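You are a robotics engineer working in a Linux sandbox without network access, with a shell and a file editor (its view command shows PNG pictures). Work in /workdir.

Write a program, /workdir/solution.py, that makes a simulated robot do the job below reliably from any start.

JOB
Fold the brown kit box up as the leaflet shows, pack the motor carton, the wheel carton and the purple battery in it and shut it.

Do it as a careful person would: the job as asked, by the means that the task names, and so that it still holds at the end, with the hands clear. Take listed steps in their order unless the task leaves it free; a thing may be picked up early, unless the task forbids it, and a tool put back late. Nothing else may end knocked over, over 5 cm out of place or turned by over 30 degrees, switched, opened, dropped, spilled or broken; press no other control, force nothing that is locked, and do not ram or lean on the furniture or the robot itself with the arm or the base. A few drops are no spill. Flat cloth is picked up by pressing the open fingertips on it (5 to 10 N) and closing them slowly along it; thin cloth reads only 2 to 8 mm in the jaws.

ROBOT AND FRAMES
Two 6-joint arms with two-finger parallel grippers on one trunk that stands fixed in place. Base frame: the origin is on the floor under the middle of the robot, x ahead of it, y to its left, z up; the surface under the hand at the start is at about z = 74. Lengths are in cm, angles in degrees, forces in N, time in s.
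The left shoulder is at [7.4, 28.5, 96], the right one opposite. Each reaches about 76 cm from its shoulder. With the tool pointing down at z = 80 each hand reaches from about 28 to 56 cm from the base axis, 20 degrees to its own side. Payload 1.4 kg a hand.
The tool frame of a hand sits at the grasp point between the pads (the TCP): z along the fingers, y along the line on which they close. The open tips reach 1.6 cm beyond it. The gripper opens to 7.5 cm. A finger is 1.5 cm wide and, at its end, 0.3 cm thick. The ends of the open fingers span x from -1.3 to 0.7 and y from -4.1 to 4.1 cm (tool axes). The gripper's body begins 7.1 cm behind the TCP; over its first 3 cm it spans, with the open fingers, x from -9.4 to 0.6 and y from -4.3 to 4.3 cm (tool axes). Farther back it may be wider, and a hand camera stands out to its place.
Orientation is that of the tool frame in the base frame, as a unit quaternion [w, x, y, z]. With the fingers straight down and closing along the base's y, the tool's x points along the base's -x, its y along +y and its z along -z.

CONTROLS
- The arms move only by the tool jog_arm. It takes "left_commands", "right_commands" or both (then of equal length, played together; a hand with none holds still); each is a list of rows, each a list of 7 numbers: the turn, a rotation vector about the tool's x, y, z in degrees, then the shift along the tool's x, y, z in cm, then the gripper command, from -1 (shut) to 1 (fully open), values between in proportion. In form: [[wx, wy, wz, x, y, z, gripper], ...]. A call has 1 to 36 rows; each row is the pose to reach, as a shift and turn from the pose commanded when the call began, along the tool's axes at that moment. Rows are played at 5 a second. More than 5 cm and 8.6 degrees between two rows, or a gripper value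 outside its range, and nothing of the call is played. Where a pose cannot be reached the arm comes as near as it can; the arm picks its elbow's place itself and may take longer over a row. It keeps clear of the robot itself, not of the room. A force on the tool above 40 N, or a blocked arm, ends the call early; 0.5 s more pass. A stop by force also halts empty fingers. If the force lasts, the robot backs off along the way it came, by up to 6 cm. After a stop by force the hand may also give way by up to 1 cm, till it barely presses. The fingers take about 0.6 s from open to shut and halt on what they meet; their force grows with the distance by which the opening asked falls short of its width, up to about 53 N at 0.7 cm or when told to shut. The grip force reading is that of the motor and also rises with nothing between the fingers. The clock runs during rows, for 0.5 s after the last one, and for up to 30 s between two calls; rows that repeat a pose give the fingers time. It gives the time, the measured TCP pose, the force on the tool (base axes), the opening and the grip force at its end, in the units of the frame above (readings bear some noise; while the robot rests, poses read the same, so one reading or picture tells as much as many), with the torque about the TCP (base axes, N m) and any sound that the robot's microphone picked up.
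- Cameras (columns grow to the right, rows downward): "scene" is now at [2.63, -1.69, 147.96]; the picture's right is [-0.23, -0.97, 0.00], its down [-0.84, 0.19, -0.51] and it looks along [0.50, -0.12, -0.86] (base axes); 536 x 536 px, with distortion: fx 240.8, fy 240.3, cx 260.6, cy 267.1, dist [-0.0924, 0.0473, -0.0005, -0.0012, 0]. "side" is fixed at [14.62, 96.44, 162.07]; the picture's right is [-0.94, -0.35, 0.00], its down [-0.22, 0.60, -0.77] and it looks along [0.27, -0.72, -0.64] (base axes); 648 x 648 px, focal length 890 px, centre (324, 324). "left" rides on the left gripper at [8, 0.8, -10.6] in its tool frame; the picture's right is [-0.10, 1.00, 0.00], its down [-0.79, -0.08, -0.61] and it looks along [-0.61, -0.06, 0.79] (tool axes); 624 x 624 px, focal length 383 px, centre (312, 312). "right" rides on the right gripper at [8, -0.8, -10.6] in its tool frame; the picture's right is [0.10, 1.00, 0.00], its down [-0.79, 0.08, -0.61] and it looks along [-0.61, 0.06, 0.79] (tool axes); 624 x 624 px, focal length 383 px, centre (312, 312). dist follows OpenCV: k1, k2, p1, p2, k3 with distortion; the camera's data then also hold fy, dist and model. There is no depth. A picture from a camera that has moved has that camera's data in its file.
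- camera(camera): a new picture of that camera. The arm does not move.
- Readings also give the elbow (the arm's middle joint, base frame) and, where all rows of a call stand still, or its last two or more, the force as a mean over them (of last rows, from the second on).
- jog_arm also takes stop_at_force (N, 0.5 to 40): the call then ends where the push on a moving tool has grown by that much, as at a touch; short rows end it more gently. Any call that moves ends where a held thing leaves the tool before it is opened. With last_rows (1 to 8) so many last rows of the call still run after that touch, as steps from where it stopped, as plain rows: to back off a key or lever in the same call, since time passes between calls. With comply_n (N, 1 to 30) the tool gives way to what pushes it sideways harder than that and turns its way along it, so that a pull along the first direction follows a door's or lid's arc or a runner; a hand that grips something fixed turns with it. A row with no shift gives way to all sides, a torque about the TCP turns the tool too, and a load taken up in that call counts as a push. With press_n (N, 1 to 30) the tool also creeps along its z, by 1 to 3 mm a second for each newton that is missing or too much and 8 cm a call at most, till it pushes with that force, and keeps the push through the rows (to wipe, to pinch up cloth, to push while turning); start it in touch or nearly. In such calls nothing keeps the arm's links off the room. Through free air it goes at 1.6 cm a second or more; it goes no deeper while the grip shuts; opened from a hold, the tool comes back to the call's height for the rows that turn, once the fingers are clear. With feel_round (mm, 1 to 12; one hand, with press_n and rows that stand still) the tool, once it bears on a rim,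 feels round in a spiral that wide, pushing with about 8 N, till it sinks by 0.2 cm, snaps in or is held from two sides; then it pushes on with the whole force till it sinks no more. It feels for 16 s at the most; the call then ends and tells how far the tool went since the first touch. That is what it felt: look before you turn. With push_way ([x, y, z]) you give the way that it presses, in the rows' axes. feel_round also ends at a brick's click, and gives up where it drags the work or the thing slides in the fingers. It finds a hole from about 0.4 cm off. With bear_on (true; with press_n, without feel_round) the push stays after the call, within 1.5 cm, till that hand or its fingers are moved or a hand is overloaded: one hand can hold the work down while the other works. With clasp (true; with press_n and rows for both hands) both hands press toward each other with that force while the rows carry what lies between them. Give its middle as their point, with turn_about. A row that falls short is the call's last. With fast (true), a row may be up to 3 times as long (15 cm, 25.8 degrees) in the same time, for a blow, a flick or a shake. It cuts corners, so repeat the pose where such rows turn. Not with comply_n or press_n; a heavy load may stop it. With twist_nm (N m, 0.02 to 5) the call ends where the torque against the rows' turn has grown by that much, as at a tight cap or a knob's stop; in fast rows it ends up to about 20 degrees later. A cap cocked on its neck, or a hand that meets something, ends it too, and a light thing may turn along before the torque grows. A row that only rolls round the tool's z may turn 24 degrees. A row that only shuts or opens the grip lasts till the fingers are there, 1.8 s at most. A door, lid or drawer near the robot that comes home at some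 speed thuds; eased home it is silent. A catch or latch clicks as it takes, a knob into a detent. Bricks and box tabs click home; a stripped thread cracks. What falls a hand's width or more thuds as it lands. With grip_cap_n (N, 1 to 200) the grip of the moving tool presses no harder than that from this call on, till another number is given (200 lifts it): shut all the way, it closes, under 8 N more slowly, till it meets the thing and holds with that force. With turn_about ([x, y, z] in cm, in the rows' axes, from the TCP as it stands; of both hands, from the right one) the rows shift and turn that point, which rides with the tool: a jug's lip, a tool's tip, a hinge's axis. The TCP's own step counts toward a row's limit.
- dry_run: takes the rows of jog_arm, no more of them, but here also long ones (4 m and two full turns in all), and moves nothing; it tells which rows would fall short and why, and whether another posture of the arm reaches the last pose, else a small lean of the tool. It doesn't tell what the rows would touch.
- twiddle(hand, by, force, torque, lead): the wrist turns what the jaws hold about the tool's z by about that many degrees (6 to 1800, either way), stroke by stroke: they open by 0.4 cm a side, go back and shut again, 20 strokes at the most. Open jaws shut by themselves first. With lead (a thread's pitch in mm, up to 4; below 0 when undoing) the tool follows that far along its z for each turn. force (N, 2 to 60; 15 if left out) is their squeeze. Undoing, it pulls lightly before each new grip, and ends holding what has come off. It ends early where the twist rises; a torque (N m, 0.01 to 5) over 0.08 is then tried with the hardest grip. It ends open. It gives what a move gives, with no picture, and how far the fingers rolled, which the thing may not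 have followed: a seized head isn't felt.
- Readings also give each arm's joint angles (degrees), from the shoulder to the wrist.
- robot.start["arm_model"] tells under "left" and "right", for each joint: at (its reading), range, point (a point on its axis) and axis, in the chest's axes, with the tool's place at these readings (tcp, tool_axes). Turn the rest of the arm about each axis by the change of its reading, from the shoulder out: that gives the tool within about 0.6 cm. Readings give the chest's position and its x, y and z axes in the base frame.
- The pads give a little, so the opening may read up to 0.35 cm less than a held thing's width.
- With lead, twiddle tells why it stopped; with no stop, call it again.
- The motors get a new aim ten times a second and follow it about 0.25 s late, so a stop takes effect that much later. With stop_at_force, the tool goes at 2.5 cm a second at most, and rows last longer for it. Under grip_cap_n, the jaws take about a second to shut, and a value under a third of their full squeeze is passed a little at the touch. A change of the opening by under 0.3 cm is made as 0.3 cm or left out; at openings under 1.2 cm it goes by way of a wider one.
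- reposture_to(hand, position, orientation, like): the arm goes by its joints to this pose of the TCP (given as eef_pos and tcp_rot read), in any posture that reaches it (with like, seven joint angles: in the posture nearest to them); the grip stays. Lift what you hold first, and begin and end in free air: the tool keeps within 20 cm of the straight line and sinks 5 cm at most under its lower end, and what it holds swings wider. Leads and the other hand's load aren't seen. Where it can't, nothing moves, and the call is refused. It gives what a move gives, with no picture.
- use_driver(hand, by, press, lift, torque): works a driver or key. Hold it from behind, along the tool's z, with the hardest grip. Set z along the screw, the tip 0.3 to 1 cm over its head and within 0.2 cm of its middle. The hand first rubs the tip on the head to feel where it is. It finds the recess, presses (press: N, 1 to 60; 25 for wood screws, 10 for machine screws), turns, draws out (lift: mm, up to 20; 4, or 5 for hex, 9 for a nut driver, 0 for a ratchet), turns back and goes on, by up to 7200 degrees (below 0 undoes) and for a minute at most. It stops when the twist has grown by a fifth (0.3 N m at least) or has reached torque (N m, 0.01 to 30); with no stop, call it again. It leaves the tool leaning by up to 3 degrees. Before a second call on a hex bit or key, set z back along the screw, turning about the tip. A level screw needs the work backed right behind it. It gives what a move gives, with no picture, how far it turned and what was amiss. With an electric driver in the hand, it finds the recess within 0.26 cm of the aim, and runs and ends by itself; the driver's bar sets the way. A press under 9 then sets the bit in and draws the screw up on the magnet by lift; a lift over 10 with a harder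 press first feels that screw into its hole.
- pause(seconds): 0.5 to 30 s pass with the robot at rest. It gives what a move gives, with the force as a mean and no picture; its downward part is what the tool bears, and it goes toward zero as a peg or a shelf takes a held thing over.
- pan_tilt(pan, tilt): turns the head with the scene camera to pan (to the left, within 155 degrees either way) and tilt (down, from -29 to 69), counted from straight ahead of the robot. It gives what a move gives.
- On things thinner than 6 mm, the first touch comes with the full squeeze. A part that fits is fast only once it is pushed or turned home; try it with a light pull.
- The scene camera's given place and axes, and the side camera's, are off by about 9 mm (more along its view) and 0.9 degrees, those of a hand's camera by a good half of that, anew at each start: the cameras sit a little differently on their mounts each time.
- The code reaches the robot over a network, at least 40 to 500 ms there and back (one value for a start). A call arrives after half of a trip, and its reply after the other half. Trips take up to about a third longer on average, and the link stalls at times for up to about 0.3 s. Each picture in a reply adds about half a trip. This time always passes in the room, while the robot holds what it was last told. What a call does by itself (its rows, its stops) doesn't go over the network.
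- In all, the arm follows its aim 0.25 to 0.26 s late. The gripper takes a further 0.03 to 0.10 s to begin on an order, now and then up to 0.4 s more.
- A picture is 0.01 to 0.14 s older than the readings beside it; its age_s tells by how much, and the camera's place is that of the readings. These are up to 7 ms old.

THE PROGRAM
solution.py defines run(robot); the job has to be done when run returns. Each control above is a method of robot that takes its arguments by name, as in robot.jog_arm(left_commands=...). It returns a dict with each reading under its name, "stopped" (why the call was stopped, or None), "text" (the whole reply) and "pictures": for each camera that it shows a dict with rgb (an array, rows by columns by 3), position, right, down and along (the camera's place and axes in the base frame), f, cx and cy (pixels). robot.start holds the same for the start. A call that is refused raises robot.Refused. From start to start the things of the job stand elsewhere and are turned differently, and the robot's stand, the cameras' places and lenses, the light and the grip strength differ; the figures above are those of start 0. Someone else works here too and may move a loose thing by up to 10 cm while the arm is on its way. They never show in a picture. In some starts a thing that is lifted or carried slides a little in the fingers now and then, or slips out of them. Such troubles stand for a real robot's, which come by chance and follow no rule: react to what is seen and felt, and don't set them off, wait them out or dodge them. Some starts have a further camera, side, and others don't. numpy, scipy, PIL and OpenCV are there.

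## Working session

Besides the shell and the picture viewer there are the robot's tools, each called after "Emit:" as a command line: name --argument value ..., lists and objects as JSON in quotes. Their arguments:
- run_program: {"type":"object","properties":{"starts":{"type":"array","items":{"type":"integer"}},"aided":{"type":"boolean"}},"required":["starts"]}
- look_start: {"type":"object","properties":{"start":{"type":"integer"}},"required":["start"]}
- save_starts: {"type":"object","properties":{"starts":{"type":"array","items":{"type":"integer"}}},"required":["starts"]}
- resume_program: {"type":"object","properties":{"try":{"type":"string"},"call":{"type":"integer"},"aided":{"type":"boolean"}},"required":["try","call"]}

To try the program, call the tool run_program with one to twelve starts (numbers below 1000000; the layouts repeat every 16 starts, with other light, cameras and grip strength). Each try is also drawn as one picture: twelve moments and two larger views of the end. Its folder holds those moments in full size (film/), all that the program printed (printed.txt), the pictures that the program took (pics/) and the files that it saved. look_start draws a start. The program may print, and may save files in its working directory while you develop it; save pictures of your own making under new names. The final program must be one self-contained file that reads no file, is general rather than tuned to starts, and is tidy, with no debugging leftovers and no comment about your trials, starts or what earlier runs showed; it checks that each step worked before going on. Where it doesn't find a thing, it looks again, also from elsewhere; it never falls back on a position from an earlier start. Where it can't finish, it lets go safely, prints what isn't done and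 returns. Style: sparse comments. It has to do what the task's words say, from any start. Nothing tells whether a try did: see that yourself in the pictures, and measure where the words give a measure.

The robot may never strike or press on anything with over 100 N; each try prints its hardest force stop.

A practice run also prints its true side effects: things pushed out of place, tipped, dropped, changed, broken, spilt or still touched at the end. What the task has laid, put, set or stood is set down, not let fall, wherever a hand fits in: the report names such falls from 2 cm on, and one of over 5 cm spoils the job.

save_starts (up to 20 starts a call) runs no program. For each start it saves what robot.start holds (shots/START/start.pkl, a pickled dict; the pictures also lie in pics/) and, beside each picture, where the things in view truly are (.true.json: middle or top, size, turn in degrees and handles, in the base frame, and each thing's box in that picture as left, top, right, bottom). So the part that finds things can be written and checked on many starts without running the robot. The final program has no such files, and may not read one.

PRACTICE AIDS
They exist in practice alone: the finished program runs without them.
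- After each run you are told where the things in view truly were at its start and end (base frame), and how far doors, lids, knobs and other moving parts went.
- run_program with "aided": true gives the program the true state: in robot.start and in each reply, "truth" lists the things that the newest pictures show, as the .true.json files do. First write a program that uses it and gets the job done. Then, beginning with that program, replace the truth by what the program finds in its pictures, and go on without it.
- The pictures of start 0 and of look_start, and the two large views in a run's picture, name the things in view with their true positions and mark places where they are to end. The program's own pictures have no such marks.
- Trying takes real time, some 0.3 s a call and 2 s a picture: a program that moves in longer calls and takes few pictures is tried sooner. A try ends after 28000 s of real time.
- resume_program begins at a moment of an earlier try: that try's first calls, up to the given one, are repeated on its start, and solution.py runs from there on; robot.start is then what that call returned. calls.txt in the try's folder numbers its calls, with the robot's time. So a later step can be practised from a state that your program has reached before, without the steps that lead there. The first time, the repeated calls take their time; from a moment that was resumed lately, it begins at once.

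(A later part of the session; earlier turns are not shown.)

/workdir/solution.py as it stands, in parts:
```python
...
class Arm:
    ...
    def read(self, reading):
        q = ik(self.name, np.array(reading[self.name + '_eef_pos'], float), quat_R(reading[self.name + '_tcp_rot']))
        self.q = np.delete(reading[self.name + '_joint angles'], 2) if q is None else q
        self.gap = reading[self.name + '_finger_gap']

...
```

```bash
cd /workdir && ls && ls dev && wc -l dev/{kin,model,see,body,sight,look,item,job,pack,main,end}.py && sed -n 1,140p dev/job.py
```

```text
dev
dev_bak_157
fin.py
final.py
mk.py
mocks.sh
o.sh
pics
runs
s.sh
shots
show.sh
solution.py
start0
tmp
an1.py
an2.py
base.py
base0.py
body.py
calls.py
coll.py
debug.py
e1.py
e10.py
e11.py
e12.py
e13.py
e14.py
e15.py
e16.py
e17.py
e18.py
e19.py
e2.py
e20.py
e21.py
e22.py
e23.py
e24.py
e25.py
e26.py
e27.py
e28.py
e29.py
e3.py
e30.py
e31.py
e32.py
e33.py
e34.py
e35.py
e36.py
e37.py
e38.py
e39.py
e4.py
e40.py
e41.py
e42.py
e43.py
e44.py
e45.py
e46.py
e47.py
e48.py
e49.py
e5.py
e50.py
e51.py
e52.py
e53.py
e54.py
e55.py
e56.py
e57.py
e58.py
e59.py
e6.py
e60.py
e61.py
e62.py
e63.py
e64.py
e65.py
e66.py
e67.py
e68.py
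e69.py
e7.py
e70.py
e71.py
e72.py
e73.py
e74.py
e75.py
e76.py
e77.py
e8.py
e9.py
end.py
geo.py
item.py
job.py
kin.py
kin_test.py
lib.py
look.py
main.py
mock.py
model.py
mont.py
pack.py
see.py
sight.py
   111 dev/kin.py
    90 dev/model.py
   184 dev/see.py
   297 dev/body.py
   248 dev/sight.py
   196 dev/look.py
   108 dev/item.py
   647 dev/job.py
   112 dev/pack.py
    89 dev/main.py
    25 dev/end.py
  2107 total


P = {}  #DEV
SLIP = 1.15  # the fingertips travel that much farther than the card they drag
LOCKED = {'front wall': 89.5, 'wall top': 84.2, 'inner wall': 95.5, 'left side': 91,
          'right side': 91, 'left front ear': 89.6, 'right front ear': 89.6}


class Crease:
    """A crease in the box's frame at a place along it, with the way out along the flat panel and the way it folds."""
    def __init__(self, box, name, along, length):
        parent, hinge, _ = PANELS[name]
        R, t = frames(box.angles)[parent]
        n = V(*hinge[2:], 0)
        self.o = R @ (V(hinge[0], hinge[1], CARD / 2) + abs(np.cross(n, Z)) * along) + t
        self.n, self.up, self.length, self.name = R @ n, R @ Z, length, name
        self.t = np.cross(self.n, self.up)

    def way(self, angle):
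        return self.n * cos(angle) + self.up * sin(angle)

    def at(self, angle, radius=None):
        """A point on the outer face of the panel, folded that far."""
        return self.o + self.way(angle) * (radius or self.length) - self.way(angle + 90) * CARD / 2


def leaning(hand, degrees, out=0):
    """The fingers lean away from the other hand and close across the box."""
    return tool(V(math.tan(math.radians(out)), -SIDE[hand] * math.tan(math.radians(degrees)), -1), SIDE[hand] * Y)


def drag(body, box, goal, widest=9):
    """Slides the blank under a fingertip of each hand, a limited way towards the goal."""
    table = body.table
    middle = lambda place: V(*Box(*place).at(0, 7.4, 0)[:2], place[2])
    here, way = middle(box.place), middle(goal) - middle(box.place)
    way[2] = (way[2] + 180) % 360 - 180
    way[2] = np.clip(way[2], -36, 36)
    span = np.abs(np.array([(12, 20), (8, 26.5)]) @ [abs(cos(here[2] + way[2])), abs(sin(here[2] + way[2]))]).max()
    if span > 21:
        way[0] = np.clip(table.things[abs(table.things[:, 1] - here[1]) < 14, 0].min(initial=80) - 30,
                         table.edge + 8, 42) - here[0]
    way[:2] *= min(1, 12 / max(np.linalg.norm(way[:2]), 1))
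    stages = [Box(*(m[:2] - rot(Z, m[2])[:2, 1] * 7.4), m[2])
              for m in (here + way * t for t in np.linspace(0, SLIP, 5))]
    spots = [(u, v) for u in (-4, 0, 4) for v in (-6, 0, 6, 12, 18, 24)]
    spots += [(u, v) for u in (-widest, widest) for v in (-4, 4) if abs(box.place[2]) > 45]
    choices = {}
    for h in HANDS:
        arm, R = body.arm[h], tool(V(0.15, -0.3 * SIDE[h], -1), -X)
        tracks = [[Aim(b.at(*spot, CARD), R) for b in stages] for spot in spots]
        choices[h] = [(t, min(20, *map(arm.margin, t[::4]))) for t in tracks
                      if all(a.p[0] > table.edge + 2 and arm.free(arm.reachable(a, 7)) for a in t[::2])]
    merit = lambda left, right: min(24, *(a.p[1] - b.p[1]
                                          for a, b in zip(left[0], right[0]))) + 0.2 * max(min(left[1], right[1]), -30)
    pair = max(itertools.product(*choices.values()), key=lambda p: merit(*p), default=None)
    if pair is None:
        raise Trouble('the blank is out of reach')
    paths = {}
    for h, (track, _) in zip(HANDS, pair):
        a, b = track[0], track[-1]
        pull = 7 * (0.5 * (b.p - a.p) / max(np.linalg.norm(b.p - a.p), 1) - Z)
        paths[h] = [a.shifted(7 * Z), a, a.but(F=-7 * Z), *(t.but(F=pull) for t in track),
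                    b.but(F=pull), b.but(F=-7 * Z), b, b.shifted(4 * Z)]
    body.swing(**{h: p[0] for h, p in paths.items()})
    body.go(**{h: p[1:-2] for h, p in paths.items()}, step=1)
    box.move(*(box.place + (stages[-1].place - box.place) / SLIP))
    state(body, box, 'dragged', *HANDS)  #DEV
    body.go(**{h: p[-2:] for h, p in paths.items()}, step=1)


def holder(box, hand, u, v, lean=40, turn=0, gap=4.0):
    """The aim that sets a hand on the card and presses it down lightly."""
    return box.aim((u, v, CARD), rot(Z, turn) @ leaning(hand, lean), gap, -9 * Z, V(0.6, 0, 1.6))


def push(body, hand, aims, hold, press=18, **options):
    """One hand goes through the aims while the other holds the card down against it; both end with a light load."""
    held = [hold.but(F=-press * Z - a.F * (0.6, 0.6, 0)) for a in aims[:-1]]
    body.go(**{hand: aims, OTHER[hand]: held + [hold]}, **options)


def land(body, hand, aims, hold):
    """Brings one hand down through the aims and sets the other on the card."""
    body.swing(**{hand: aims[0].eased(5 * Z), OTHER[hand]: hold.eased(5 * Z)})
    body.go(**{hand: aims, OTHER[hand]: [hold.eased(), hold]}, step=1.2)


def leave(body, rise=6):
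    body.go(**{h: [a.aim.eased(), a.aim.eased(rise * Z)] for h, a in body.arm.items()}, step=1.5)


def start_far_side(body, box, along=2.9):
    """Starts the far wall's crease by pushing on the edge of its back ear: bent up, the ear is a lever."""
    c, gap = Crease(box, 'right side', 8.33, 4.55), 5.0
    R = rot(c.t, -8) @ leaning('left', 32)
    pad = V(0.6, np.sign(R[:, 1] @ c.n) * gap / 2, 1.6)

    def aim(wall, ear, inward, across, below=0.0):
        edge = c.at(wall) + along * (Y * cos(ear) + c.way(wall + 90) * sin(ear))
        return box.aim(edge - below * Z, R, gap, c.way(wall + 90) * across - c.way(wall) * inward, pad)
    hold = holder(box, 'right', -6.5, 7.3 + along, 37, np.interp(box.place[0], (32, 38), (-17, -40)))
    out = box.R @ c.n
    beside = aim(0, 0, 0, -2).shifted(0.6 * out)
    engage = [aim(0, 0, 4, -4)] + [aim(0, 0, 8, -5)] * 3 + [aim(0, 0, 8, -1)]
    land(body, 'left', [beside.eased(Z), beside], hold)
    state(body, box, 'landed', 'left')  #DEV
    if box.angles['right back ear'] < 12:
        push(body, 'left', engage
             + [aim(3, 7, 7, 1), aim(8, 24, 6, 2), aim(10, 50, 5, 2), aim(10, 50, 0, 0).shifted(Z)], hold, step=0.7)
        state(body, box, 'ear', 'left')  #DEV
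        body.go(left=[aim(10, 50, 0, 0).shifted(2 * out + Z), beside.eased(Z + 0.3 * out), beside], step=1.2, rows=2)
        state(body, box, 'again', 'left')  #DEV
    sweep = [aim(wall, ear, 9.5, 2.2, 0.5) for wall, ear in ((6, 20), (12, 32), (20, 42), (30, 45), (45, 45), (45, 45))]
    push(body, 'left', engage + sweep + [aim(35, 45, 0, 0).shifted(out)], hold, step=0.6)
    state(body, box, 'start', 'left')  #DEV
    body.go(left=aim(25, 45, 0, 0).shifted(2.5 * out), right=[hold.eased(), hold.eased(V(0, -3, 3))])
    leave(body)
    box.angles.update({'right side': 16, 'right back ear': 18})


def raise_side(body, box, side):
    """Sweeps a started side wall up with a pad against its edge, far enough to be gripped."""
    hand, name = OTHER[side], side + ' side'
    s = SIDE[hand]
    c = Crease(box, name, 2.5 * s, 4.8)
    first = box.angles[name]
    depth = min(c.at(first)[2], 1.3)

    def aim(a):
        gap = np.interp(a, (20, 45, 70), (6, 3.2, 2.4))
        R = rot(c.t, -4 if s > 0 else -12) @ leaning(hand, 32, np.interp(a, (20, 60), (8, 16)) if s > 0 else 0)
        slope = min(np.interp(a - first, (0, 12), (-25 if first < 16 else -5, 14)), 90 - a)
        force = c.way(180 - slope) * np.interp(a, (25, 50, 90, 110), (8, 6.5, 6.5, 7.5))
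        return box.aim(c.at(a) - Z * np.interp(a, (40, 90), (depth, 1.3)), R,
                       gap, force, V(0.6, np.sign(R[:, 1] @ c.n) * gap / 2, 1.6))
    hold = holder(box, OTHER[hand], -5 * s, -2.2 * s, 38, -25 if s > 0 else -5)
    beside = aim(first).eased(0.7 * box.R @ c.n)
    land(body, hand, [beside.shifted(Z), beside], hold)
    angles = np.r_[first, first, np.arange(first, 45, 4), np.arange(50, 111, 10), 110, 110]
```

```bash
cd /workdir && cat dev/sight.py | sed -n 150,248p && cat dev/main.py dev/end.py
```

```text
            fit = fit_blank(view, [box.place], V(1, 1, 1, 2, 2, 2), (6, 4, 3, 2, 1.5, 1)) if sightings[h] else None
            fit = fit or fit_blank(view, search(view, box.o, 7, box.place[2] + np.arange(-12, 13, 1.5), 4),
                                   V(3, 3, 3, 6, 6, 3), (10, 8, 6, 4, 3, 2, 1.5, 1, 1))
            if fit:
                noise = np.linalg.inv(fit[2] + 1e-3 * np.eye(6)) + np.diag(np.repeat([0.12, 0.3], 3) ** 2)
                sightings[h].append((view, fit[1], np.linalg.cholesky(np.linalg.inv(noise)).T))
                if len(sightings[h]) >= 6:
                    tips[h] = (view, *fingertips(arm, views))
                adjust(body, box, rough, sightings, tips)
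                print(h, len(fit[0]), round(fit[0].mean(), 2), arm.offset.round(1), arm.mount.round(2), box.place.round(2))  #DEV
            else: print(h, 'missed')  #DEV
            if h in tips:
                break
        else:
            raise Trouble(f'the {h} camera did not make out the flat box')
        body.swing(**{h: PARKED[h]})


class Table:
    """The x of the table's near edge and of the leaflet's foot, the y of its right end, and the places that other
    things cover."""
    ys = np.arange(-62, 66, 0.5)

    def __init__(self, view, box):
        P = plane(np.arange(12, 80, 0.5), self.ys, TABLE)
        red, blue = (view.sample(view.rgb[..., k].astype(np.float32), view.project(P)) + 8 for k in (0, 2))
        warm = 1 - blue / red
        usual = lambda a: np.median(a[(abs(P[..., 0] - box.o[0]) < 8) & (warm > 0.25)])
        wood = (warm > 0.7 * usual(warm)) & (red > 0.4 * usual(red))
        uncovered = (abs(box.local(P)[..., :2] - (0, 7.4)) > (15.5, 28)).any(-1) & (P[..., 1] > -42)
        rise = np.maximum(cv2.filter2D(red - blue, -1, V(-1, -1, 0, 1, 1)[None]), 0) * uncovered
        lines = itertools.product(np.arange(12, 56, 0.5), np.arange(-0.16, 0.161, 0.01))
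        column, _ = max(lines, key=lambda l: rise[np.arange(len(self.ys)),
                                                  np.round(l[0] + l[1] * (self.ys - 12)).astype(int)].sum())
        self.edge = max(P[0, 0, 0] + column / 2, STAND[0] + 6)
        bare = ((warm > 0.85 * usual(warm)) & wood & (P[..., 0] > self.edge)).sum(1) > 12
        self.end = self.ys[self.ys < -38][~bare[self.ys < -38]].max(initial=-62)
        beside = (P[..., 0] > self.edge
                  + 1) & (abs(P[..., 1] - 5) < 41) & (abs(box.local(P)[..., :2] - (0, 7.4)) > (12, 25)).any(-1)
        solid = lambda mask: cv2.morphologyEx((mask & beside).astype(np.uint8), cv2.MORPH_OPEN, np.ones((3, 3))) > 0
        white = solid((warm < 0.7 * usual(warm)) & (blue > 1.3 * usual(blue)) & (P[..., 0] > 44))
        self.things = P[solid(warm < 0.1) | white][:, :2]
        labels = cv2.connectedComponents(white.astype(np.uint8))[1]
        leaflet = labels == np.bincount(labels[white], minlength=2)[1:].argmax() + 1
        self.foot = cv2.erode(np.where(leaflet, P[..., 0], 200).min(1), np.ones((17, 1))).ravel()

    def clearance(self, points):
        """How far the points keep from a wall at the table's end and from the leaflet, which leans back and is 27 cm
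        high."""
        x, y, z = (points - TABLE * Z).T
        return np.minimum(np.maximum((np.interp(y, self.ys, self.foot) - x) * 0.88 + z * 0.47, z - 27),
                          y - self.end + 3)

    def gap(self, place, low, high):
        """How far the things keep from a rectangle in the frame of a box at that place; below zero if they reach into
        it."""
        q = (self.things - place[:2]) @ rot(Z, place[2])[:2, :2]
        return np.maximum(low - q, q - high).max(1).min(initial=9)

    def spot(self, box, x, y, near, low, high):
        """The place closest to (x, y) that lies `near` behind the edge and has the rectangle free; None if the box
        stands about as well."""
        def cost(p, spare=0.0):
            short = np.maximum(V(self.edge + near - p[0], -self.gap(p, low, high)) + spare, 0)
            away = V(p[0] - x, p[1] - y, (p[2] + 180) % 360 - 180) / (3, 3.5, 5)
            return away @ away + short @ (short + 1.5)
        best = min((V(a, b, 0) for a in np.arange(32, 46.1, 0.5) for b in np.arange(4, 19.1, 0.5)),
                   key=lambda p: cost(p, 0.6))
        return best if cost(box.place) > cost(best) + 1.5 + 1.5 * box.shoves ** 2 else None


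def survey(body):
    """Finds the blank and draws it to where it will be folded; there it serves to calibrate the arms and the
    cameras."""
    for h in HANDS:
        body.settle(h, PARKED[h])
    box, misses = None, 0
    for _ in range(14):
        expected = box
        box, view, _ = find_blank(body)
        misses += expected is not None and off(box, expected.place, 6, 18)
        body.use(Table(view, box))
        before, goal = box.place, tray_place(body, box)
        print('scene', before, goal)  #DEV
        try:
            if goal is not None and off(box, goal, 3, 9):
                drag(body, box, goal, max(9 - 1.5 * misses, 6))
            else:
                calibrate(body, box)
                again, view, (p, R) = find_blank(body)
                if not off(again, before, 0.8, 1.5):
                    body.head = view.p, view.R = box.at(p), box.R @ R
                    body.use(Table(view, box))
                    return box
        except Trouble as why:
            print(f'survey: {why}')
            body.recover()
        body.swing(**PARKED)
    raise Trouble('the flat box could not be brought into reach and measured')


def shut(box):
    return slope(box) > 172 and box.angles['back wall'] > 80


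def tray_place(body, box):
    """Where the blank should lie for the next fold, with room for the hands; None if it lies well."""
    near, far = box.angles['left side'], box.angles['right side']
    room = (-14, -20 if min(near, far) < 72 else -22.5), (np.interp(far, (35, 50, 75), (17, 15.5, 13.2)), 34)
    return body.table.spot(box, 38.5, 12, 8 if far < 72 and near < 12 else 13.5, *room)


def tray_step(body, box):
    """The next step while the front wall is not rolled over."""
    A, goal = box.angles, tray_place(body, box)
    if goal is not None:
        return tow if A['right side'] > 72 else drag, goal
    for side, start in (('right', start_far_side), ('left', start_near_side)):
        if A[side + ' side'] < 12:
            return start,
        if A[side + ' side'] < 86 - 3 * box.tries['bend side ' + side] and A[side + ' front ear'] < 45:
            return raise_side if A[side + ' side'] < 36 else bend_side, side
    for side in HANDS:
        if A[side + ' front ear'] < 83 - 3 * box.tries['fold front ear ' + side]:
            return fold_front_ear, side
    return (start_front,) if A['front wall'] < 10 else (roll_front,)


def lid_step(box):
    """The next step till the lid is ready to be shut."""
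    A = box.angles
    if min(A['left back ear'], A['right back ear']) < (84 if box.tries['fold back ears'] < 3 and A['back wall'] < 15
                                                       else 78):
        return fold_back_ears,
    for side in HANDS:
        if A[side + ' lid wing'] < 42:
            return (raise_back,) if slope(box) < 25 or A['lid flap'] > 30 else (fold_wing, side)
    for side in HANDS:
        if A[side + ' lid wing'] < 89.5:
            return press_wing, side
    if slope(box) < 25:
        return raise_back,
    if A['lid flap'] < 58:
        return fold_flap,


def packing_step(body, box, items):
    goal = body.table.spot(box, 38, 7, 11, (-12, -14), (12, 30))
    if goal is not None:
        return move_box, goal
    for item in items:
        if not item.packed(box):
            return pack, item, items
    return shut_lid,


def next_step(body, box, items):
    if box.angles['inner wall'] < 85:
        return tray_step(body, box)
    if body.clicks < 2 and box.tries['lock front'] < 3:
        return lock_front,
    if not shut(box):
        return lid_step(box) or packing_step(body, box, items)


def proceed(body, box, items):
    """Takes the step that the state of the box calls for, looks at the result, and so on till the box is shut."""
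    while step := next_step(body, box, items):
        action, *arguments = step
        name = ' '.join([action.__name__.replace('_', ' ')] + [str(a) for a in arguments if isinstance(a, (str, Item))])
        box.tries[name] += 1
        box.shoves = box.shoves + 1 if action in (drag, tow, move_box) else 0
        if box.tries[name] > (20 if box.shoves else 8 if action is start_far_side else 5):
            raise Trouble(f'could not {name}')
        if begin_step(body, box, name, arguments, items): return  #DEV
        before, trouble = dict(box.angles), False
        try:
            action(body, box, *arguments)
        except Trouble as why:
            print(f'{name}: {why}')
            body.recover()
            box.move(*box.place)
            trouble = True
        views = look(body, box, before, trouble)
        if box.angles['lid flap'] > 45 and not shut(box):
            for item in items:
                if not item.sight(views, body.table) and box.tries['pack ' + item.name] < 3:
                    item.foot = None


def undone(body, box, items):
    """The parts of the job that were not seen to be done."""
    if box is None:
        return ['folding', 'packing', 'shutting']
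    parts = {'folding the walls': box.angles['inner wall'] > 85,
             'locking the tabs': body.clicks >= 2,
             'folding the lid': shut(box) or lid_step(box) is None,
             **{f'packing the {item}': item.packed(box) for item in items},
             'shutting the lid': shut(box)}
    return [part for part, done in parts.items() if not done]


def run(robot):
    body, box, items = Body(robot), None, [Item(name) for name in ITEMS]
    try:
        box = survey(body)
        proceed(body, box, items)
    except Exception as why:
        print(f'giving up: {why}')
        with contextlib.suppress(Trouble):
            body.recover()
    left = undone(body, box, items)
    print('not done: ' + ', '.join(left) if left else 'the box is folded, packed and shut')
```

```bash
cd /workdir && ./fin.py && wc -l solution.py && head -40 solution.py && grep -n "open(\|DEV\|pickle\|imwrite\|truth" solution.py | head; python3 -c "import ast;ast.parse(open('solution.py').read())" && cp solution.py tmp/final_163.py
```

```text
undefined {'self'} unused {'run'} lines 2089 longest 120
unused methods []
2089 solution.py
"""Folds the kit box, packs the two cartons and the battery in it, and shuts it.

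The flat blank is found with the head camera and slid to where both hands reach it; there it also serves to calibrate
the arms and cameras. From then on a model of the box is fitted to new pictures after every step, and the next step is
chosen from what they show, so that one that has failed is done again. Units: cm, degrees, N.
"""
import collections
import contextlib
import itertools
import math
import re

import cv2
import numpy as np
from scipy.fft import fft2, ifft2
from scipy.optimize import least_squares, minimize
from scipy.spatial.transform import Rotation as Rot

X, Y, Z = np.eye(3)
DOWN = np.diag([-1.0, 1.0, -1.0])
HANDS = ('left', 'right')
OTHER = {'left': 'right', 'right': 'left'}
SIDE = {'left': 1.0, 'right': -1.0}
LIMITS = np.array([[-148, 173], [-56, 118], [35, 175], [-88, 88], [2, 178], [-118, 118]], float)
TOOL0 = np.array([[0, 0, 1.0], [0, 1, 0], [-1, 0, 0]])


def V(*values):
    return np.array(values, float)


def sin(degrees):
    return math.sin(math.radians(degrees))


def cos(degrees):
    return math.cos(math.radians(degrees))


def quat_R(q):
```

Emit:
run_program --starts '[1000,1001,1002,1003,1004,1005,1006,1007,1008,1009,1010,1011]'

```text
start 1000: the program ran to its end; ended at 1278 s after 533 calls; force stops 1, the hardest at 40 N; side effects: none; picture: runs/163_start1000/film.png
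truly, at the start (base frame, cm): brown kit box middle [34.3, 9.9, 74.1], turned 4.0 degrees; motor carton middle [51.2, -14.2, 75.9], turned -49.0 degrees; brown kit box inside top [34.3, 10.0, 74.3], turned 4.0 degrees; wheel carton middle [45.4, -18.9, 75.6], turned -49.0 degrees; purple battery middle [39.5, -23.6, 75.2], turned -54.0 degrees; brown kit box left side middle [22.7, 9.1, 74.1], turned to 0.0 degrees (shut 90.0, open 0.0); brown kit box front wall middle [35.0, -1.2, 74.1], turned to -0.0 degrees (shut 90.0, open 0.0); brown kit box back wall middle [33.6, 20.9, 74.1], turned to -0.0 degrees (shut 90.0, open 0.0); brown kit box wall top middle [35.2, -3.9, 74.1], turned to -0.0 degrees (shut 90.0, open 0.0); brown kit box right side middle [45.8, 10.6, 74.1], turned to 0.0 degrees (shut 90.0, open 0.0); brown kit box left front ear middle [23.5, -2.1, 74.1], turned to -0.0 degrees (shut 90.0, open 0.0); brown kit box left back ear middle [22.0, 20.1, 74.1], turned to 0.0 degrees (shut 90.0, open 0.0); brown kit box inner wall middle [35.3, -6.6, 74.1], turned to 0.0 degrees (shut 90.0, open 0.0); blue parts tray middle [45.4, -18.9, 74.6], turned -51.0 degrees; brown kit box right front ear middle [46.5, -0.6, 74.1], turned to -0.0 degrees (shut 90.0, open 0.0); brown kit box right back ear middle [45.1, 21.6, 74.1], turned to 0.0 degrees (shut 90.0, open 0.0)
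truly, at the end (base frame, cm): brown kit box middle [37.8, 10.5, 74.1], turned -1.0 degrees; motor carton middle [41.6, 10.9, 75.8], turned 89.0 degrees; brown kit box inside top [37.8, 10.6, 74.3], turned -1.0 degrees; wheel carton middle [34.2, 13.4, 75.5], turned 0.0 degrees; purple battery middle [34.4, 7.4, 75.1], turned 89.0 degrees; brown kit box wall top middle [37.6, 2.1, 79.0], turned to 80.7 degrees (shut 90.0, open 0.0); brown kit box left front ear middle [31.4, 2.2, 76.6], turned to 89.6 degrees (shut 90.0, open 0.0); brown kit box lid flap middle [37.7, 2.9, 77.0], turned to 87.1 degrees (shut 90.0, open 0.0); brown kit box front wall middle [37.6, 1.8, 76.6], turned to 89.5 degrees (shut 90.0, open 0.0); brown kit box inner wall middle [37.7, 2.5, 76.7], turned to 98.3 degrees (shut 90.0, open 0.0); brown kit box left back ear middle [31.5, 18.9, 76.6], turned to 89.4 degrees (shut 90.0, open 0.0); brown kit box back wall middle [37.9, 19.2, 76.6], turned to 87.4 degrees (shut 90.0, open 0.0); brown kit box lid middle [37.8, 11.2, 79.0], turned to 92.6 degrees (shut 90.0, open 0.0); brown kit box left lid wing middle [29.2, 11.0, 77.1], turned to 93.2 degrees (shut 90.0, open 0.0); brown kit box right front ear middle [43.9, 2.0, 76.6], turned to 89.6 degrees (shut 90.0, open 0.0); brown kit box left side middle [28.6, 10.6, 76.6], turned to 89.6 degrees (shut 90.0, open 0.0)
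truly, parts that move: brown kit box left side turns from 90 (shut) to 0 (open) degrees: 0 at the start, 0 to 148.5 on the way, 89.6 at the end; brown kit box front wall turns from 90 (shut) to 0 (open) degrees: -0 at the start, -0.1 to 90.6 on the way, 89.5 at the end; brown kit box back wall turns from 90 (shut) to 0 (open) degrees: -0 at the start, -1.9 to 90.5 on the way, 87.4 at the end; brown kit box wall top turns from 90 (shut) to 0 (open) degrees: -0 at the start, -0 to 98 on the way, 80.7 at the end; brown kit box right side turns from 90 (shut) to 0 (open) degrees: 0 at the start, 0 to 150.4 on the way, 89.7 at the end; brown kit box left front ear turns from 90 (shut) to 0 (open) degrees: -0 at the start, -29.3 to 170.3 on the way, 89.6 at the end; brown kit box left back ear turns from 90 (shut) to 0 (open) degrees: 0 at the start, -29.9 to 169.3 on the way, 89.4 at the end; brown kit box inner wall turns from 90 (shut) to 0 (open) degrees: 0 at the start, 0 to 110 on the way, 98.3 at the end
roll front: stopped in row 11 (right hand): the force on the tool passed its limit at 40 N (the readings are from after the stop); the commanded pose is now the measured one
the box is folded, packed and shut

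start 1001: the program ran to its end; ended at 1194 s after 461 calls; force stops 0; side effects: none; picture: runs/163_start1001/film.png
truly, at the start (base frame, cm): brown kit box middle [32.0, 17.7, 74.1], turned 15.0 degrees; motor carton middle [36.7, -10.0, 75.9], turned 22.0 degrees; brown kit box inside top [31.9, 17.9, 74.3], turned 15.0 degrees; wheel carton middle [39.3, -17.1, 75.6], turned 22.0 degrees; purple battery middle [41.8, -24.1, 75.2], turned 17.0 degrees; brown kit box front wall middle [34.8, 7.0, 74.1], turned to -0.0 degrees (shut 90.0, open 0.0); brown kit box wall top middle [35.5, 4.4, 74.1], turned to -0.0 degrees (shut 90.0, open 0.0); brown kit box left side middle [20.8, 14.7, 74.1], turned to 0.0 degrees (shut 90.0, open 0.0); brown kit box left front ear middle [23.7, 3.9, 74.1], turned to -0.0 degrees (shut 90.0, open 0.0); brown kit box inner wall middle [36.2, 1.8, 74.1], turned to 0.0 degrees (shut 90.0, open 0.0); brown kit box right side middle [43.1, 20.7, 74.1], turned to 0.0 degrees (shut 90.0, open 0.0); brown kit box right front ear middle [46.0, 9.8, 74.1], turned to -0.0 degrees (shut 90.0, open 0.0); brown kit box back wall middle [29.1, 28.4, 74.1], turned to -0.0 degrees (shut 90.0, open 0.0); brown kit box left back ear middle [18.0, 25.4, 74.1], turned to 0.0 degrees (shut 90.0, open 0.0); brown kit box right back ear middle [40.3, 31.4, 74.1], turned to 0.0 degrees (shut 90.0, open 0.0); blue parts tray middle [39.3, -17.1, 74.6], turned 20.0 degrees
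truly, at the end (base frame, cm): brown kit box middle [38.3, 9.5, 74.1], turned -1.0 degrees; motor carton middle [41.8, 10.0, 75.8], turned 90.0 degrees; brown kit box inside top [38.3, 9.6, 74.3], turned -1.0 degrees; wheel carton middle [34.6, 12.9, 75.5], turned -1.0 degrees; purple battery middle [34.6, 6.1, 75.1], turned 180.0 degrees; brown kit box wall top middle [38.2, 1.1, 79.0], turned to 84.0 degrees (shut 90.0, open 0.0); brown kit box left front ear middle [32.0, 1.2, 76.6], turned to 89.6 degrees (shut 90.0, open 0.0); brown kit box front wall middle [38.2, 0.8, 76.6], turned to 89.4 degrees (shut 90.0, open 0.0); brown kit box inner wall middle [38.2, 1.5, 76.7], turned to 95.1 degrees (shut 90.0, open 0.0); brown kit box left back ear middle [31.9, 17.8, 76.6], turned to 90.3 degrees (shut 90.0, open 0.0); brown kit box lid flap middle [38.2, 2.0, 76.5], turned to 85.6 degrees (shut 90.0, open 0.0); brown kit box back wall middle [38.4, 18.2, 76.6], turned to 87.6 degrees (shut 90.0, open 0.0); brown kit box right front ear middle [44.5, 1.1, 76.6], turned to 89.6 degrees (shut 90.0, open 0.0); brown kit box lid middle [38.3, 10.2, 78.7], turned to 94.1 degrees (shut 90.0, open 0.0); brown kit box left side middle [29.1, 9.6, 76.6], turned to 89.6 degrees (shut 90.0, open 0.0); brown kit box left lid wing middle [29.8, 10.0, 76.8], turned to 94.9 degrees (shut 90.0, open 0.0)
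truly, parts that move: brown kit box front wall turns from 90 (shut) to 0 (open) degrees: -0 at the start, -0.1 to 90.6 on the way, 89.4 at the end; brown kit box wall top turns from 90 (shut) to 0 (open) degrees: -0 at the start, -0 to 98 on the way, 84 at the end; brown kit box left side turns from 90 (shut) to 0 (open) degrees: 0 at the start, 0 to 148.6 on the way, 89.6 at the end; brown kit box left front ear turns from 90 (shut) to 0 (open) degrees: -0 at the start, -30 to 161.8 on the way, 89.6 at the end; brown kit box inner wall turns from 90 (shut) to 0 (open) degrees: 0 at the start, 0 to 103.4 on the way, 95.1 at the end; brown kit box right side turns from 90 (shut) to 0 (open) degrees: 0 at the start, 0 to 148.4 on the way, 89.6 at the end; brown kit box right front ear turns from 90 (shut) to 0 (open) degrees: -0 at the start, -28.9 to 172 on the way, 89.6 at the end; brown kit box back wall turns from 90 (shut) to 0 (open) degrees: -0 at the start, -0.2 to 90.6 on the way, 87.6 at the end
the box is folded, packed and shut

start 1002: the program ran to its end; ended at 1185 s after 448 calls; force stops 0; side effects: none; picture: runs/163_start1002/film.png
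truly, at the start (base frame, cm): brown kit box middle [38.6, 7.5, 74.1], turned -8.0 degrees; motor carton middle [35.8, -18.6, 75.9], turned -16.0 degrees; brown kit box inside top [38.7, 7.7, 74.3], turned -8.0 degrees; wheel carton middle [33.5, -25.8, 75.6], turned -16.0 degrees; purple battery middle [31.2, -32.9, 75.2], turned -21.0 degrees; brown kit box left front ear middle [25.7, -2.1, 74.1], turned to -0.0 degrees (shut 90.0, open 0.0); brown kit box left side middle [27.2, 9.1, 74.1], turned to 0.0 degrees (shut 90.0, open 0.0); brown kit box front wall middle [37.1, -3.5, 74.1], turned to -0.0 degrees (shut 90.0, open 0.0); brown kit box wall top middle [36.8, -6.2, 74.1], turned to -0.0 degrees (shut 90.0, open 0.0); brown kit box inner wall middle [36.4, -8.8, 74.1], turned to 0.0 degrees (shut 90.0, open 0.0); blue parts tray middle [33.5, -25.8, 74.6], turned -18.0 degrees; brown kit box left back ear middle [28.7, 20.0, 74.1], turned to 0.0 degrees (shut 90.0, open 0.0); brown kit box back wall middle [40.1, 18.5, 74.1], turned to -0.0 degrees (shut 90.0, open 0.0); brown kit box right front ear middle [48.6, -5.2, 74.1], turned to -0.0 degrees (shut 90.0, open 0.0); brown kit box right side middle [50.1, 6.0, 74.1], turned to 0.0 degrees (shut 90.0, open 0.0); brown kit box right back ear middle [51.6, 16.9, 74.1], turned to 0.0 degrees (shut 90.0, open 0.0)
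truly, at the end (base frame, cm): brown kit box middle [38.5, 9.7, 74.1], turned -1.0 degrees; motor carton middle [41.8, 11.1, 75.8], turned 0.0 degrees; brown kit box inside top [38.5, 9.9, 74.3], turned -1.0 degrees; wheel carton middle [34.3, 12.7, 75.5], turned -1.0 degrees; purple battery middle [34.8, 7.3, 75.1], turned -2.0 degrees; brown kit box wall top middle [38.4, 1.4, 79.0], turned to 80.9 degrees (shut 90.0, open 0.0); brown kit box left front ear middle [32.2, 1.5, 76.6], turned to 89.6 degrees (shut 90.0, open 0.0); brown kit box front wall middle [38.4, 1.1, 76.6], turned to 89.5 degrees (shut 90.0, open 0.0); brown kit box lid flap middle [38.4, 2.2, 76.9], turned to 86.7 degrees (shut 90.0, open 0.0); brown kit box inner wall middle [38.4, 1.8, 76.7], turned to 98.1 degrees (shut 90.0, open 0.0); brown kit box left back ear middle [32.1, 18.1, 76.6], turned to 89.8 degrees (shut 90.0, open 0.0); brown kit box back wall middle [38.6, 18.5, 76.6], turned to 87.4 degrees (shut 90.0, open 0.0); brown kit box lid middle [38.5, 10.5, 78.9], turned to 93.0 degrees (shut 90.0, open 0.0); brown kit box left lid wing middle [30.0, 10.2, 77.0], turned to 95.2 degrees (shut 90.0, open 0.0); brown kit box left side middle [29.4, 9.8, 76.6], turned to 89.6 degrees (shut 90.0, open 0.0); brown kit box right front ear middle [44.7, 1.3, 76.6], turned to 89.6 degrees (shut 90.0, open 0.0)
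truly, parts that move: brown kit box left front ear turns from 90 (shut) to 0 (open) degrees: -0 at the start, -32.7 to 168 on the way, 89.6 at the end; brown kit box left side turns from 90 (shut) to 0 (open) degrees: 0 at the start, 0 to 149.2 on the way, 89.6 at the end; brown kit box front wall turns from 90 (shut) to 0 (open) degrees: -0 at the start, -0.1 to 90.6 on the way, 89.5 at the end; brown kit box wall top turns from 90 (shut) to 0 (open) degrees: -0 at the start, -0 to 98.1 on the way, 80.9 at the end; brown kit box inner wall turns from 90 (shut) to 0 (open) degrees: 0 at the start, 0 to 109.8 on the way, 98.1 at the end; brown kit box left back ear turns from 90 (shut) to 0 (open) degrees: 0 at the start, -33.3 to 172 on the way, 89.8 at the end; brown kit box back wall turns from 90 (shut) to 0 (open) degrees: -0 at the start, -0.1 to 90.6 on the way, 87.4 at the end; brown kit box right front ear turns from 90 (shut) to 0 (open) degrees: -0 at the start, -29.6 to 172 on the way, 89.6 at the end
the box is folded, packed and shut

start 1003: the program ran to its end; ended at 1163 s after 444 calls; force stops 0; side effects: none; picture: runs/163_start1003/film.png
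truly, at the start (base frame, cm): brown kit box middle [38.7, 5.2, 74.1], turned 9.0 degrees; motor carton middle [48.6, -21.8, 75.9], turned -85.0 degrees; brown kit box inside top [38.7, 5.4, 74.3], turned 9.0 degrees; wheel carton middle [41.2, -22.2, 75.6], turned -85.0 degrees; purple battery middle [33.7, -22.6, 75.2], turned -90.0 degrees; brown kit box left side middle [27.3, 3.4, 74.1], turned to 0.0 degrees (shut 90.0, open 0.0); brown kit box back wall middle [37.0, 16.2, 74.1], turned to -0.0 degrees (shut 90.0, open 0.0); brown kit box left back ear middle [25.6, 14.3, 74.1], turned to 0.0 degrees (shut 90.0, open 0.0); brown kit box front wall middle [40.4, -5.7, 74.1], turned to -0.0 degrees (shut 90.0, open 0.0); brown kit box left front ear middle [29.0, -7.7, 74.1], turned to -0.0 degrees (shut 90.0, open 0.0); brown kit box right side middle [50.1, 7.0, 74.1], turned to 0.0 degrees (shut 90.0, open 0.0); blue parts tray middle [41.2, -22.2, 74.6], turned -87.0 degrees; brown kit box wall top middle [40.9, -8.4, 74.1], turned to -0.0 degrees (shut 90.0, open 0.0); brown kit box right back ear middle [48.4, 17.9, 74.1], turned to 0.0 degrees (shut 90.0, open 0.0); brown kit box lid middle [35.4, 26.6, 74.1], turned to 0.0 degrees (shut 90.0, open 0.0); brown kit box left lid wing middle [24.9, 25.3, 74.1], turned to 0.0 degrees (shut 90.0, open 0.0)
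truly, at the end (base frame, cm): brown kit box middle [40.6, 9.7, 74.1], turned -1.0 degrees; motor carton middle [44.1, 11.4, 75.8], turned -91.0 degrees; brown kit box inside top [40.6, 9.9, 74.3], turned -1.0 degrees; wheel carton middle [36.9, 13.0, 75.5], turned -90.0 degrees; purple battery middle [36.8, 6.8, 75.1], turned -91.0 degrees; brown kit box wall top middle [40.5, 1.4, 79.0], turned to 82.0 degrees (shut 90.0, open 0.0); brown kit box left front ear middle [34.2, 1.5, 76.6], turned to 89.6 degrees (shut 90.0, open 0.0); brown kit box lid flap middle [40.5, 2.2, 77.1], turned to 87.4 degrees (shut 90.0, open 0.0); brown kit box front wall middle [40.4, 1.0, 76.6], turned to 89.5 degrees (shut 90.0, open 0.0); brown kit box inner wall middle [40.5, 1.8, 76.7], turned to 97.1 degrees (shut 90.0, open 0.0); brown kit box left back ear middle [34.3, 18.2, 76.6], turned to 89.8 degrees (shut 90.0, open 0.0); brown kit box back wall middle [40.7, 18.5, 76.6], turned to 87.4 degrees (shut 90.0, open 0.0); brown kit box lid middle [40.6, 10.4, 79.0], turned to 92.2 degrees (shut 90.0, open 0.0); brown kit box left lid wing middle [32.1, 10.3, 77.2], turned to 95.0 degrees (shut 90.0, open 0.0); brown kit box right front ear middle [46.7, 1.3, 76.6], turned to 89.6 degrees (shut 90.0, open 0.0); brown kit box left side middle [31.4, 9.9, 76.6], turned to 89.6 degrees (shut 90.0, open 0.0)
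truly, parts that move: brown kit box left side turns from 90 (shut) to 0 (open) degrees: 0 at the start, 0 to 147.8 on the way, 89.6 at the end; brown kit box back wall turns from 90 (shut) to 0 (open) degrees: -0 at the start, -0.1 to 90.6 on the way, 87.4 at the end; brown kit box left back ear turns from 90 (shut) to 0 (open) degrees: 0 at the start, -27.8 to 169.5 on the way, 89.8 at the end; brown kit box front wall turns from 90 (shut) to 0 (open) degrees: -0 at the start, -0.1 to 90.6 on the way, 89.5 at the end; brown kit box left front ear turns from 90 (shut) to 0 (open) degrees: -0 at the start, -27.8 to 170.6 on the way, 89.6 at the end; brown kit box right side turns from 90 (shut) to 0 (open) degrees: 0 at the start, 0 to 151 on the way, 89.9 at the end; brown kit box wall top turns from 90 (shut) to 0 (open) degrees: -0 at the start, -0 to 97.8 on the way, 82 at the end; brown kit box right back ear turns from 90 (shut) to 0 (open) degrees: 0 at the start, -42 to 172 on the way, 90 at the end
the box is folded, packed and shut

start 1004: the program ran to its end; ended at 1237 s after 454 calls; force stops 0; side effects: none; picture: runs/163_start1004/film.png
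truly, at the start (base frame, cm): brown kit box middle [35.8, 12.6, 74.1], turned 23.0 degrees; motor carton middle [41.6, -19.6, 75.9], turned -9.0 degrees; brown kit box inside top [35.7, 12.8, 74.3], turned 23.0 degrees; wheel carton middle [40.1, -26.9, 75.6], turned -9.0 degrees; purple battery middle [38.7, -34.3, 75.2], turned -14.0 degrees; brown kit box left side middle [25.1, 8.0, 74.1], turned to 0.0 degrees (shut 90.0, open 0.0); blue parts tray middle [40.1, -26.9, 74.6], turned -11.0 degrees; brown kit box front wall middle [40.2, 2.4, 74.1], turned to -0.0 degrees (shut 90.0, open 0.0); brown kit box back wall middle [31.4, 22.8, 74.1], turned to -0.0 degrees (shut 90.0, open 0.0); brown kit box left front ear middle [29.6, -2.3, 74.1], turned to -0.0 degrees (shut 90.0, open 0.0); brown kit box left back ear middle [20.8, 18.2, 74.1], turned to 0.0 degrees (shut 90.0, open 0.0); brown kit box wall top middle [41.2, -0.1, 74.1], turned to -0.0 degrees (shut 90.0, open 0.0); brown kit box right side middle [46.4, 17.2, 74.1], turned to 0.0 degrees (shut 90.0, open 0.0); brown kit box inner wall middle [42.3, -2.5, 74.1], turned to -0.0 degrees (shut 90.0, open 0.0); brown kit box right front ear middle [50.8, 6.9, 74.1], turned to -0.0 degrees (shut 90.0, open 0.0); brown kit box right back ear middle [42.0, 27.3, 74.1], turned to 0.0 degrees (shut 90.0, open 0.0)
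truly, at the end (base frame, cm): brown kit box middle [40.1, 9.4, 74.1], turned -1.0 degrees; motor carton middle [43.7, 9.9, 75.8], turned 90.0 degrees; brown kit box inside top [40.1, 9.6, 74.3], turned -1.0 degrees; wheel carton middle [36.5, 12.6, 75.5], turned 88.0 degrees; purple battery middle [36.2, 6.3, 75.1], turned 0.0 degrees; brown kit box wall top middle [40.0, 1.0, 79.0], turned to 81.7 degrees (shut 90.0, open 0.0); brown kit box left front ear middle [33.8, 1.2, 76.6], turned to 89.6 degrees (shut 90.0, open 0.0); brown kit box front wall middle [40.0, 0.7, 76.6], turned to 89.5 degrees (shut 90.0, open 0.0); brown kit box lid flap middle [40.0, 1.9, 76.9], turned to 86.7 degrees (shut 90.0, open 0.0); brown kit box inner wall middle [40.0, 1.4, 76.7], turned to 97.3 degrees (shut 90.0, open 0.0); brown kit box left back ear middle [33.8, 17.8, 76.6], turned to 89.8 degrees (shut 90.0, open 0.0); brown kit box back wall middle [40.3, 18.2, 76.6], turned to 87.4 degrees (shut 90.0, open 0.0); brown kit box lid middle [40.1, 10.1, 78.9], turned to 93.0 degrees (shut 90.0, open 0.0); brown kit box left lid wing middle [31.6, 9.9, 77.0], turned to 94.5 degrees (shut 90.0, open 0.0); brown kit box left side middle [31.0, 9.5, 76.6], turned to 89.6 degrees (shut 90.0, open 0.0); brown kit box right front ear middle [46.2, 1.0, 76.6], turned to 89.6 degrees (shut 90.0, open 0.0)
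truly, parts that move: brown kit box left side turns from 90 (shut) to 0 (open) degrees: 0 at the start, 0 to 148 on the way, 89.6 at the end; brown kit box front wall turns from 90 (shut) to 0 (open) degrees: -0 at the start, -0.3 to 90.6 on the way, 89.5 at the end; brown kit box back wall turns from 90 (shut) to 0 (open) degrees: -0 at the start, -0.1 to 90.6 on the way, 87.4 at the end; brown kit box left front ear turns from 90 (shut) to 0 (open) degrees: -0 at the start, -27.8 to 167.1 on the way, 89.6 at the end; brown kit box left back ear turns from 90 (shut) to 0 (open) degrees: 0 at the start, -27.8 to 171.8 on the way, 89.8 at the end; brown kit box wall top turns from 90 (shut) to 0 (open) degrees: -0 at the start, -0 to 97.8 on the way, 81.7 at the end; brown kit box right side turns from 90 (shut) to 0 (open) degrees: 0 at the start, 0 to 149 on the way, 89.6 at the end; brown kit box inner wall turns from 90 (shut) to 0 (open) degrees: -0 at the start, -0 to 109.7 on the way, 97.3 at the end
the box is folded, packed and shut

start 1005: the program ran to its end; ended at 1341 s after 489 calls; force stops 0; side effects: none; picture: runs/163_start1005/film.png
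truly, at the start (base frame, cm): brown kit box middle [31.2, 11.1, 74.1], turned 12.0 degrees; motor carton middle [24.3, -20.2, 75.9], turned 25.0 degrees; brown kit box inside top [31.2, 11.3, 74.3], turned 12.0 degrees; wheel carton middle [27.2, -27.1, 75.6], turned 25.0 degrees; purple battery middle [30.2, -34.0, 75.2], turned 20.0 degrees; brown kit box left front ear middle [22.3, -2.2, 74.1], turned to -0.0 degrees (shut 90.0, open 0.0); brown kit box front wall middle [33.5, 0.3, 74.1], turned to -0.0 degrees (shut 90.0, open 0.0); brown kit box wall top middle [34.1, -2.4, 74.1], turned to -0.0 degrees (shut 90.0, open 0.0); brown kit box left side middle [19.9, 8.8, 74.1], turned to 0.0 degrees (shut 90.0, open 0.0); brown kit box inner wall middle [34.6, -5.0, 74.1], turned to 0.0 degrees (shut 90.0, open 0.0); brown kit box right front ear middle [44.9, 2.5, 74.1], turned to -0.0 degrees (shut 90.0, open 0.0); blue parts tray middle [27.2, -27.1, 74.6], turned 23.0 degrees; brown kit box right side middle [42.6, 13.5, 74.1], turned to 0.0 degrees (shut 90.0, open 0.0); brown kit box left back ear middle [17.7, 19.5, 74.1], turned to 0.0 degrees (shut 90.0, open 0.0); brown kit box back wall middle [29.0, 22.0, 74.1], turned to -0.0 degrees (shut 90.0, open 0.0); brown kit box right back ear middle [40.3, 24.3, 74.1], turned to 0.0 degrees (shut 90.0, open 0.0)
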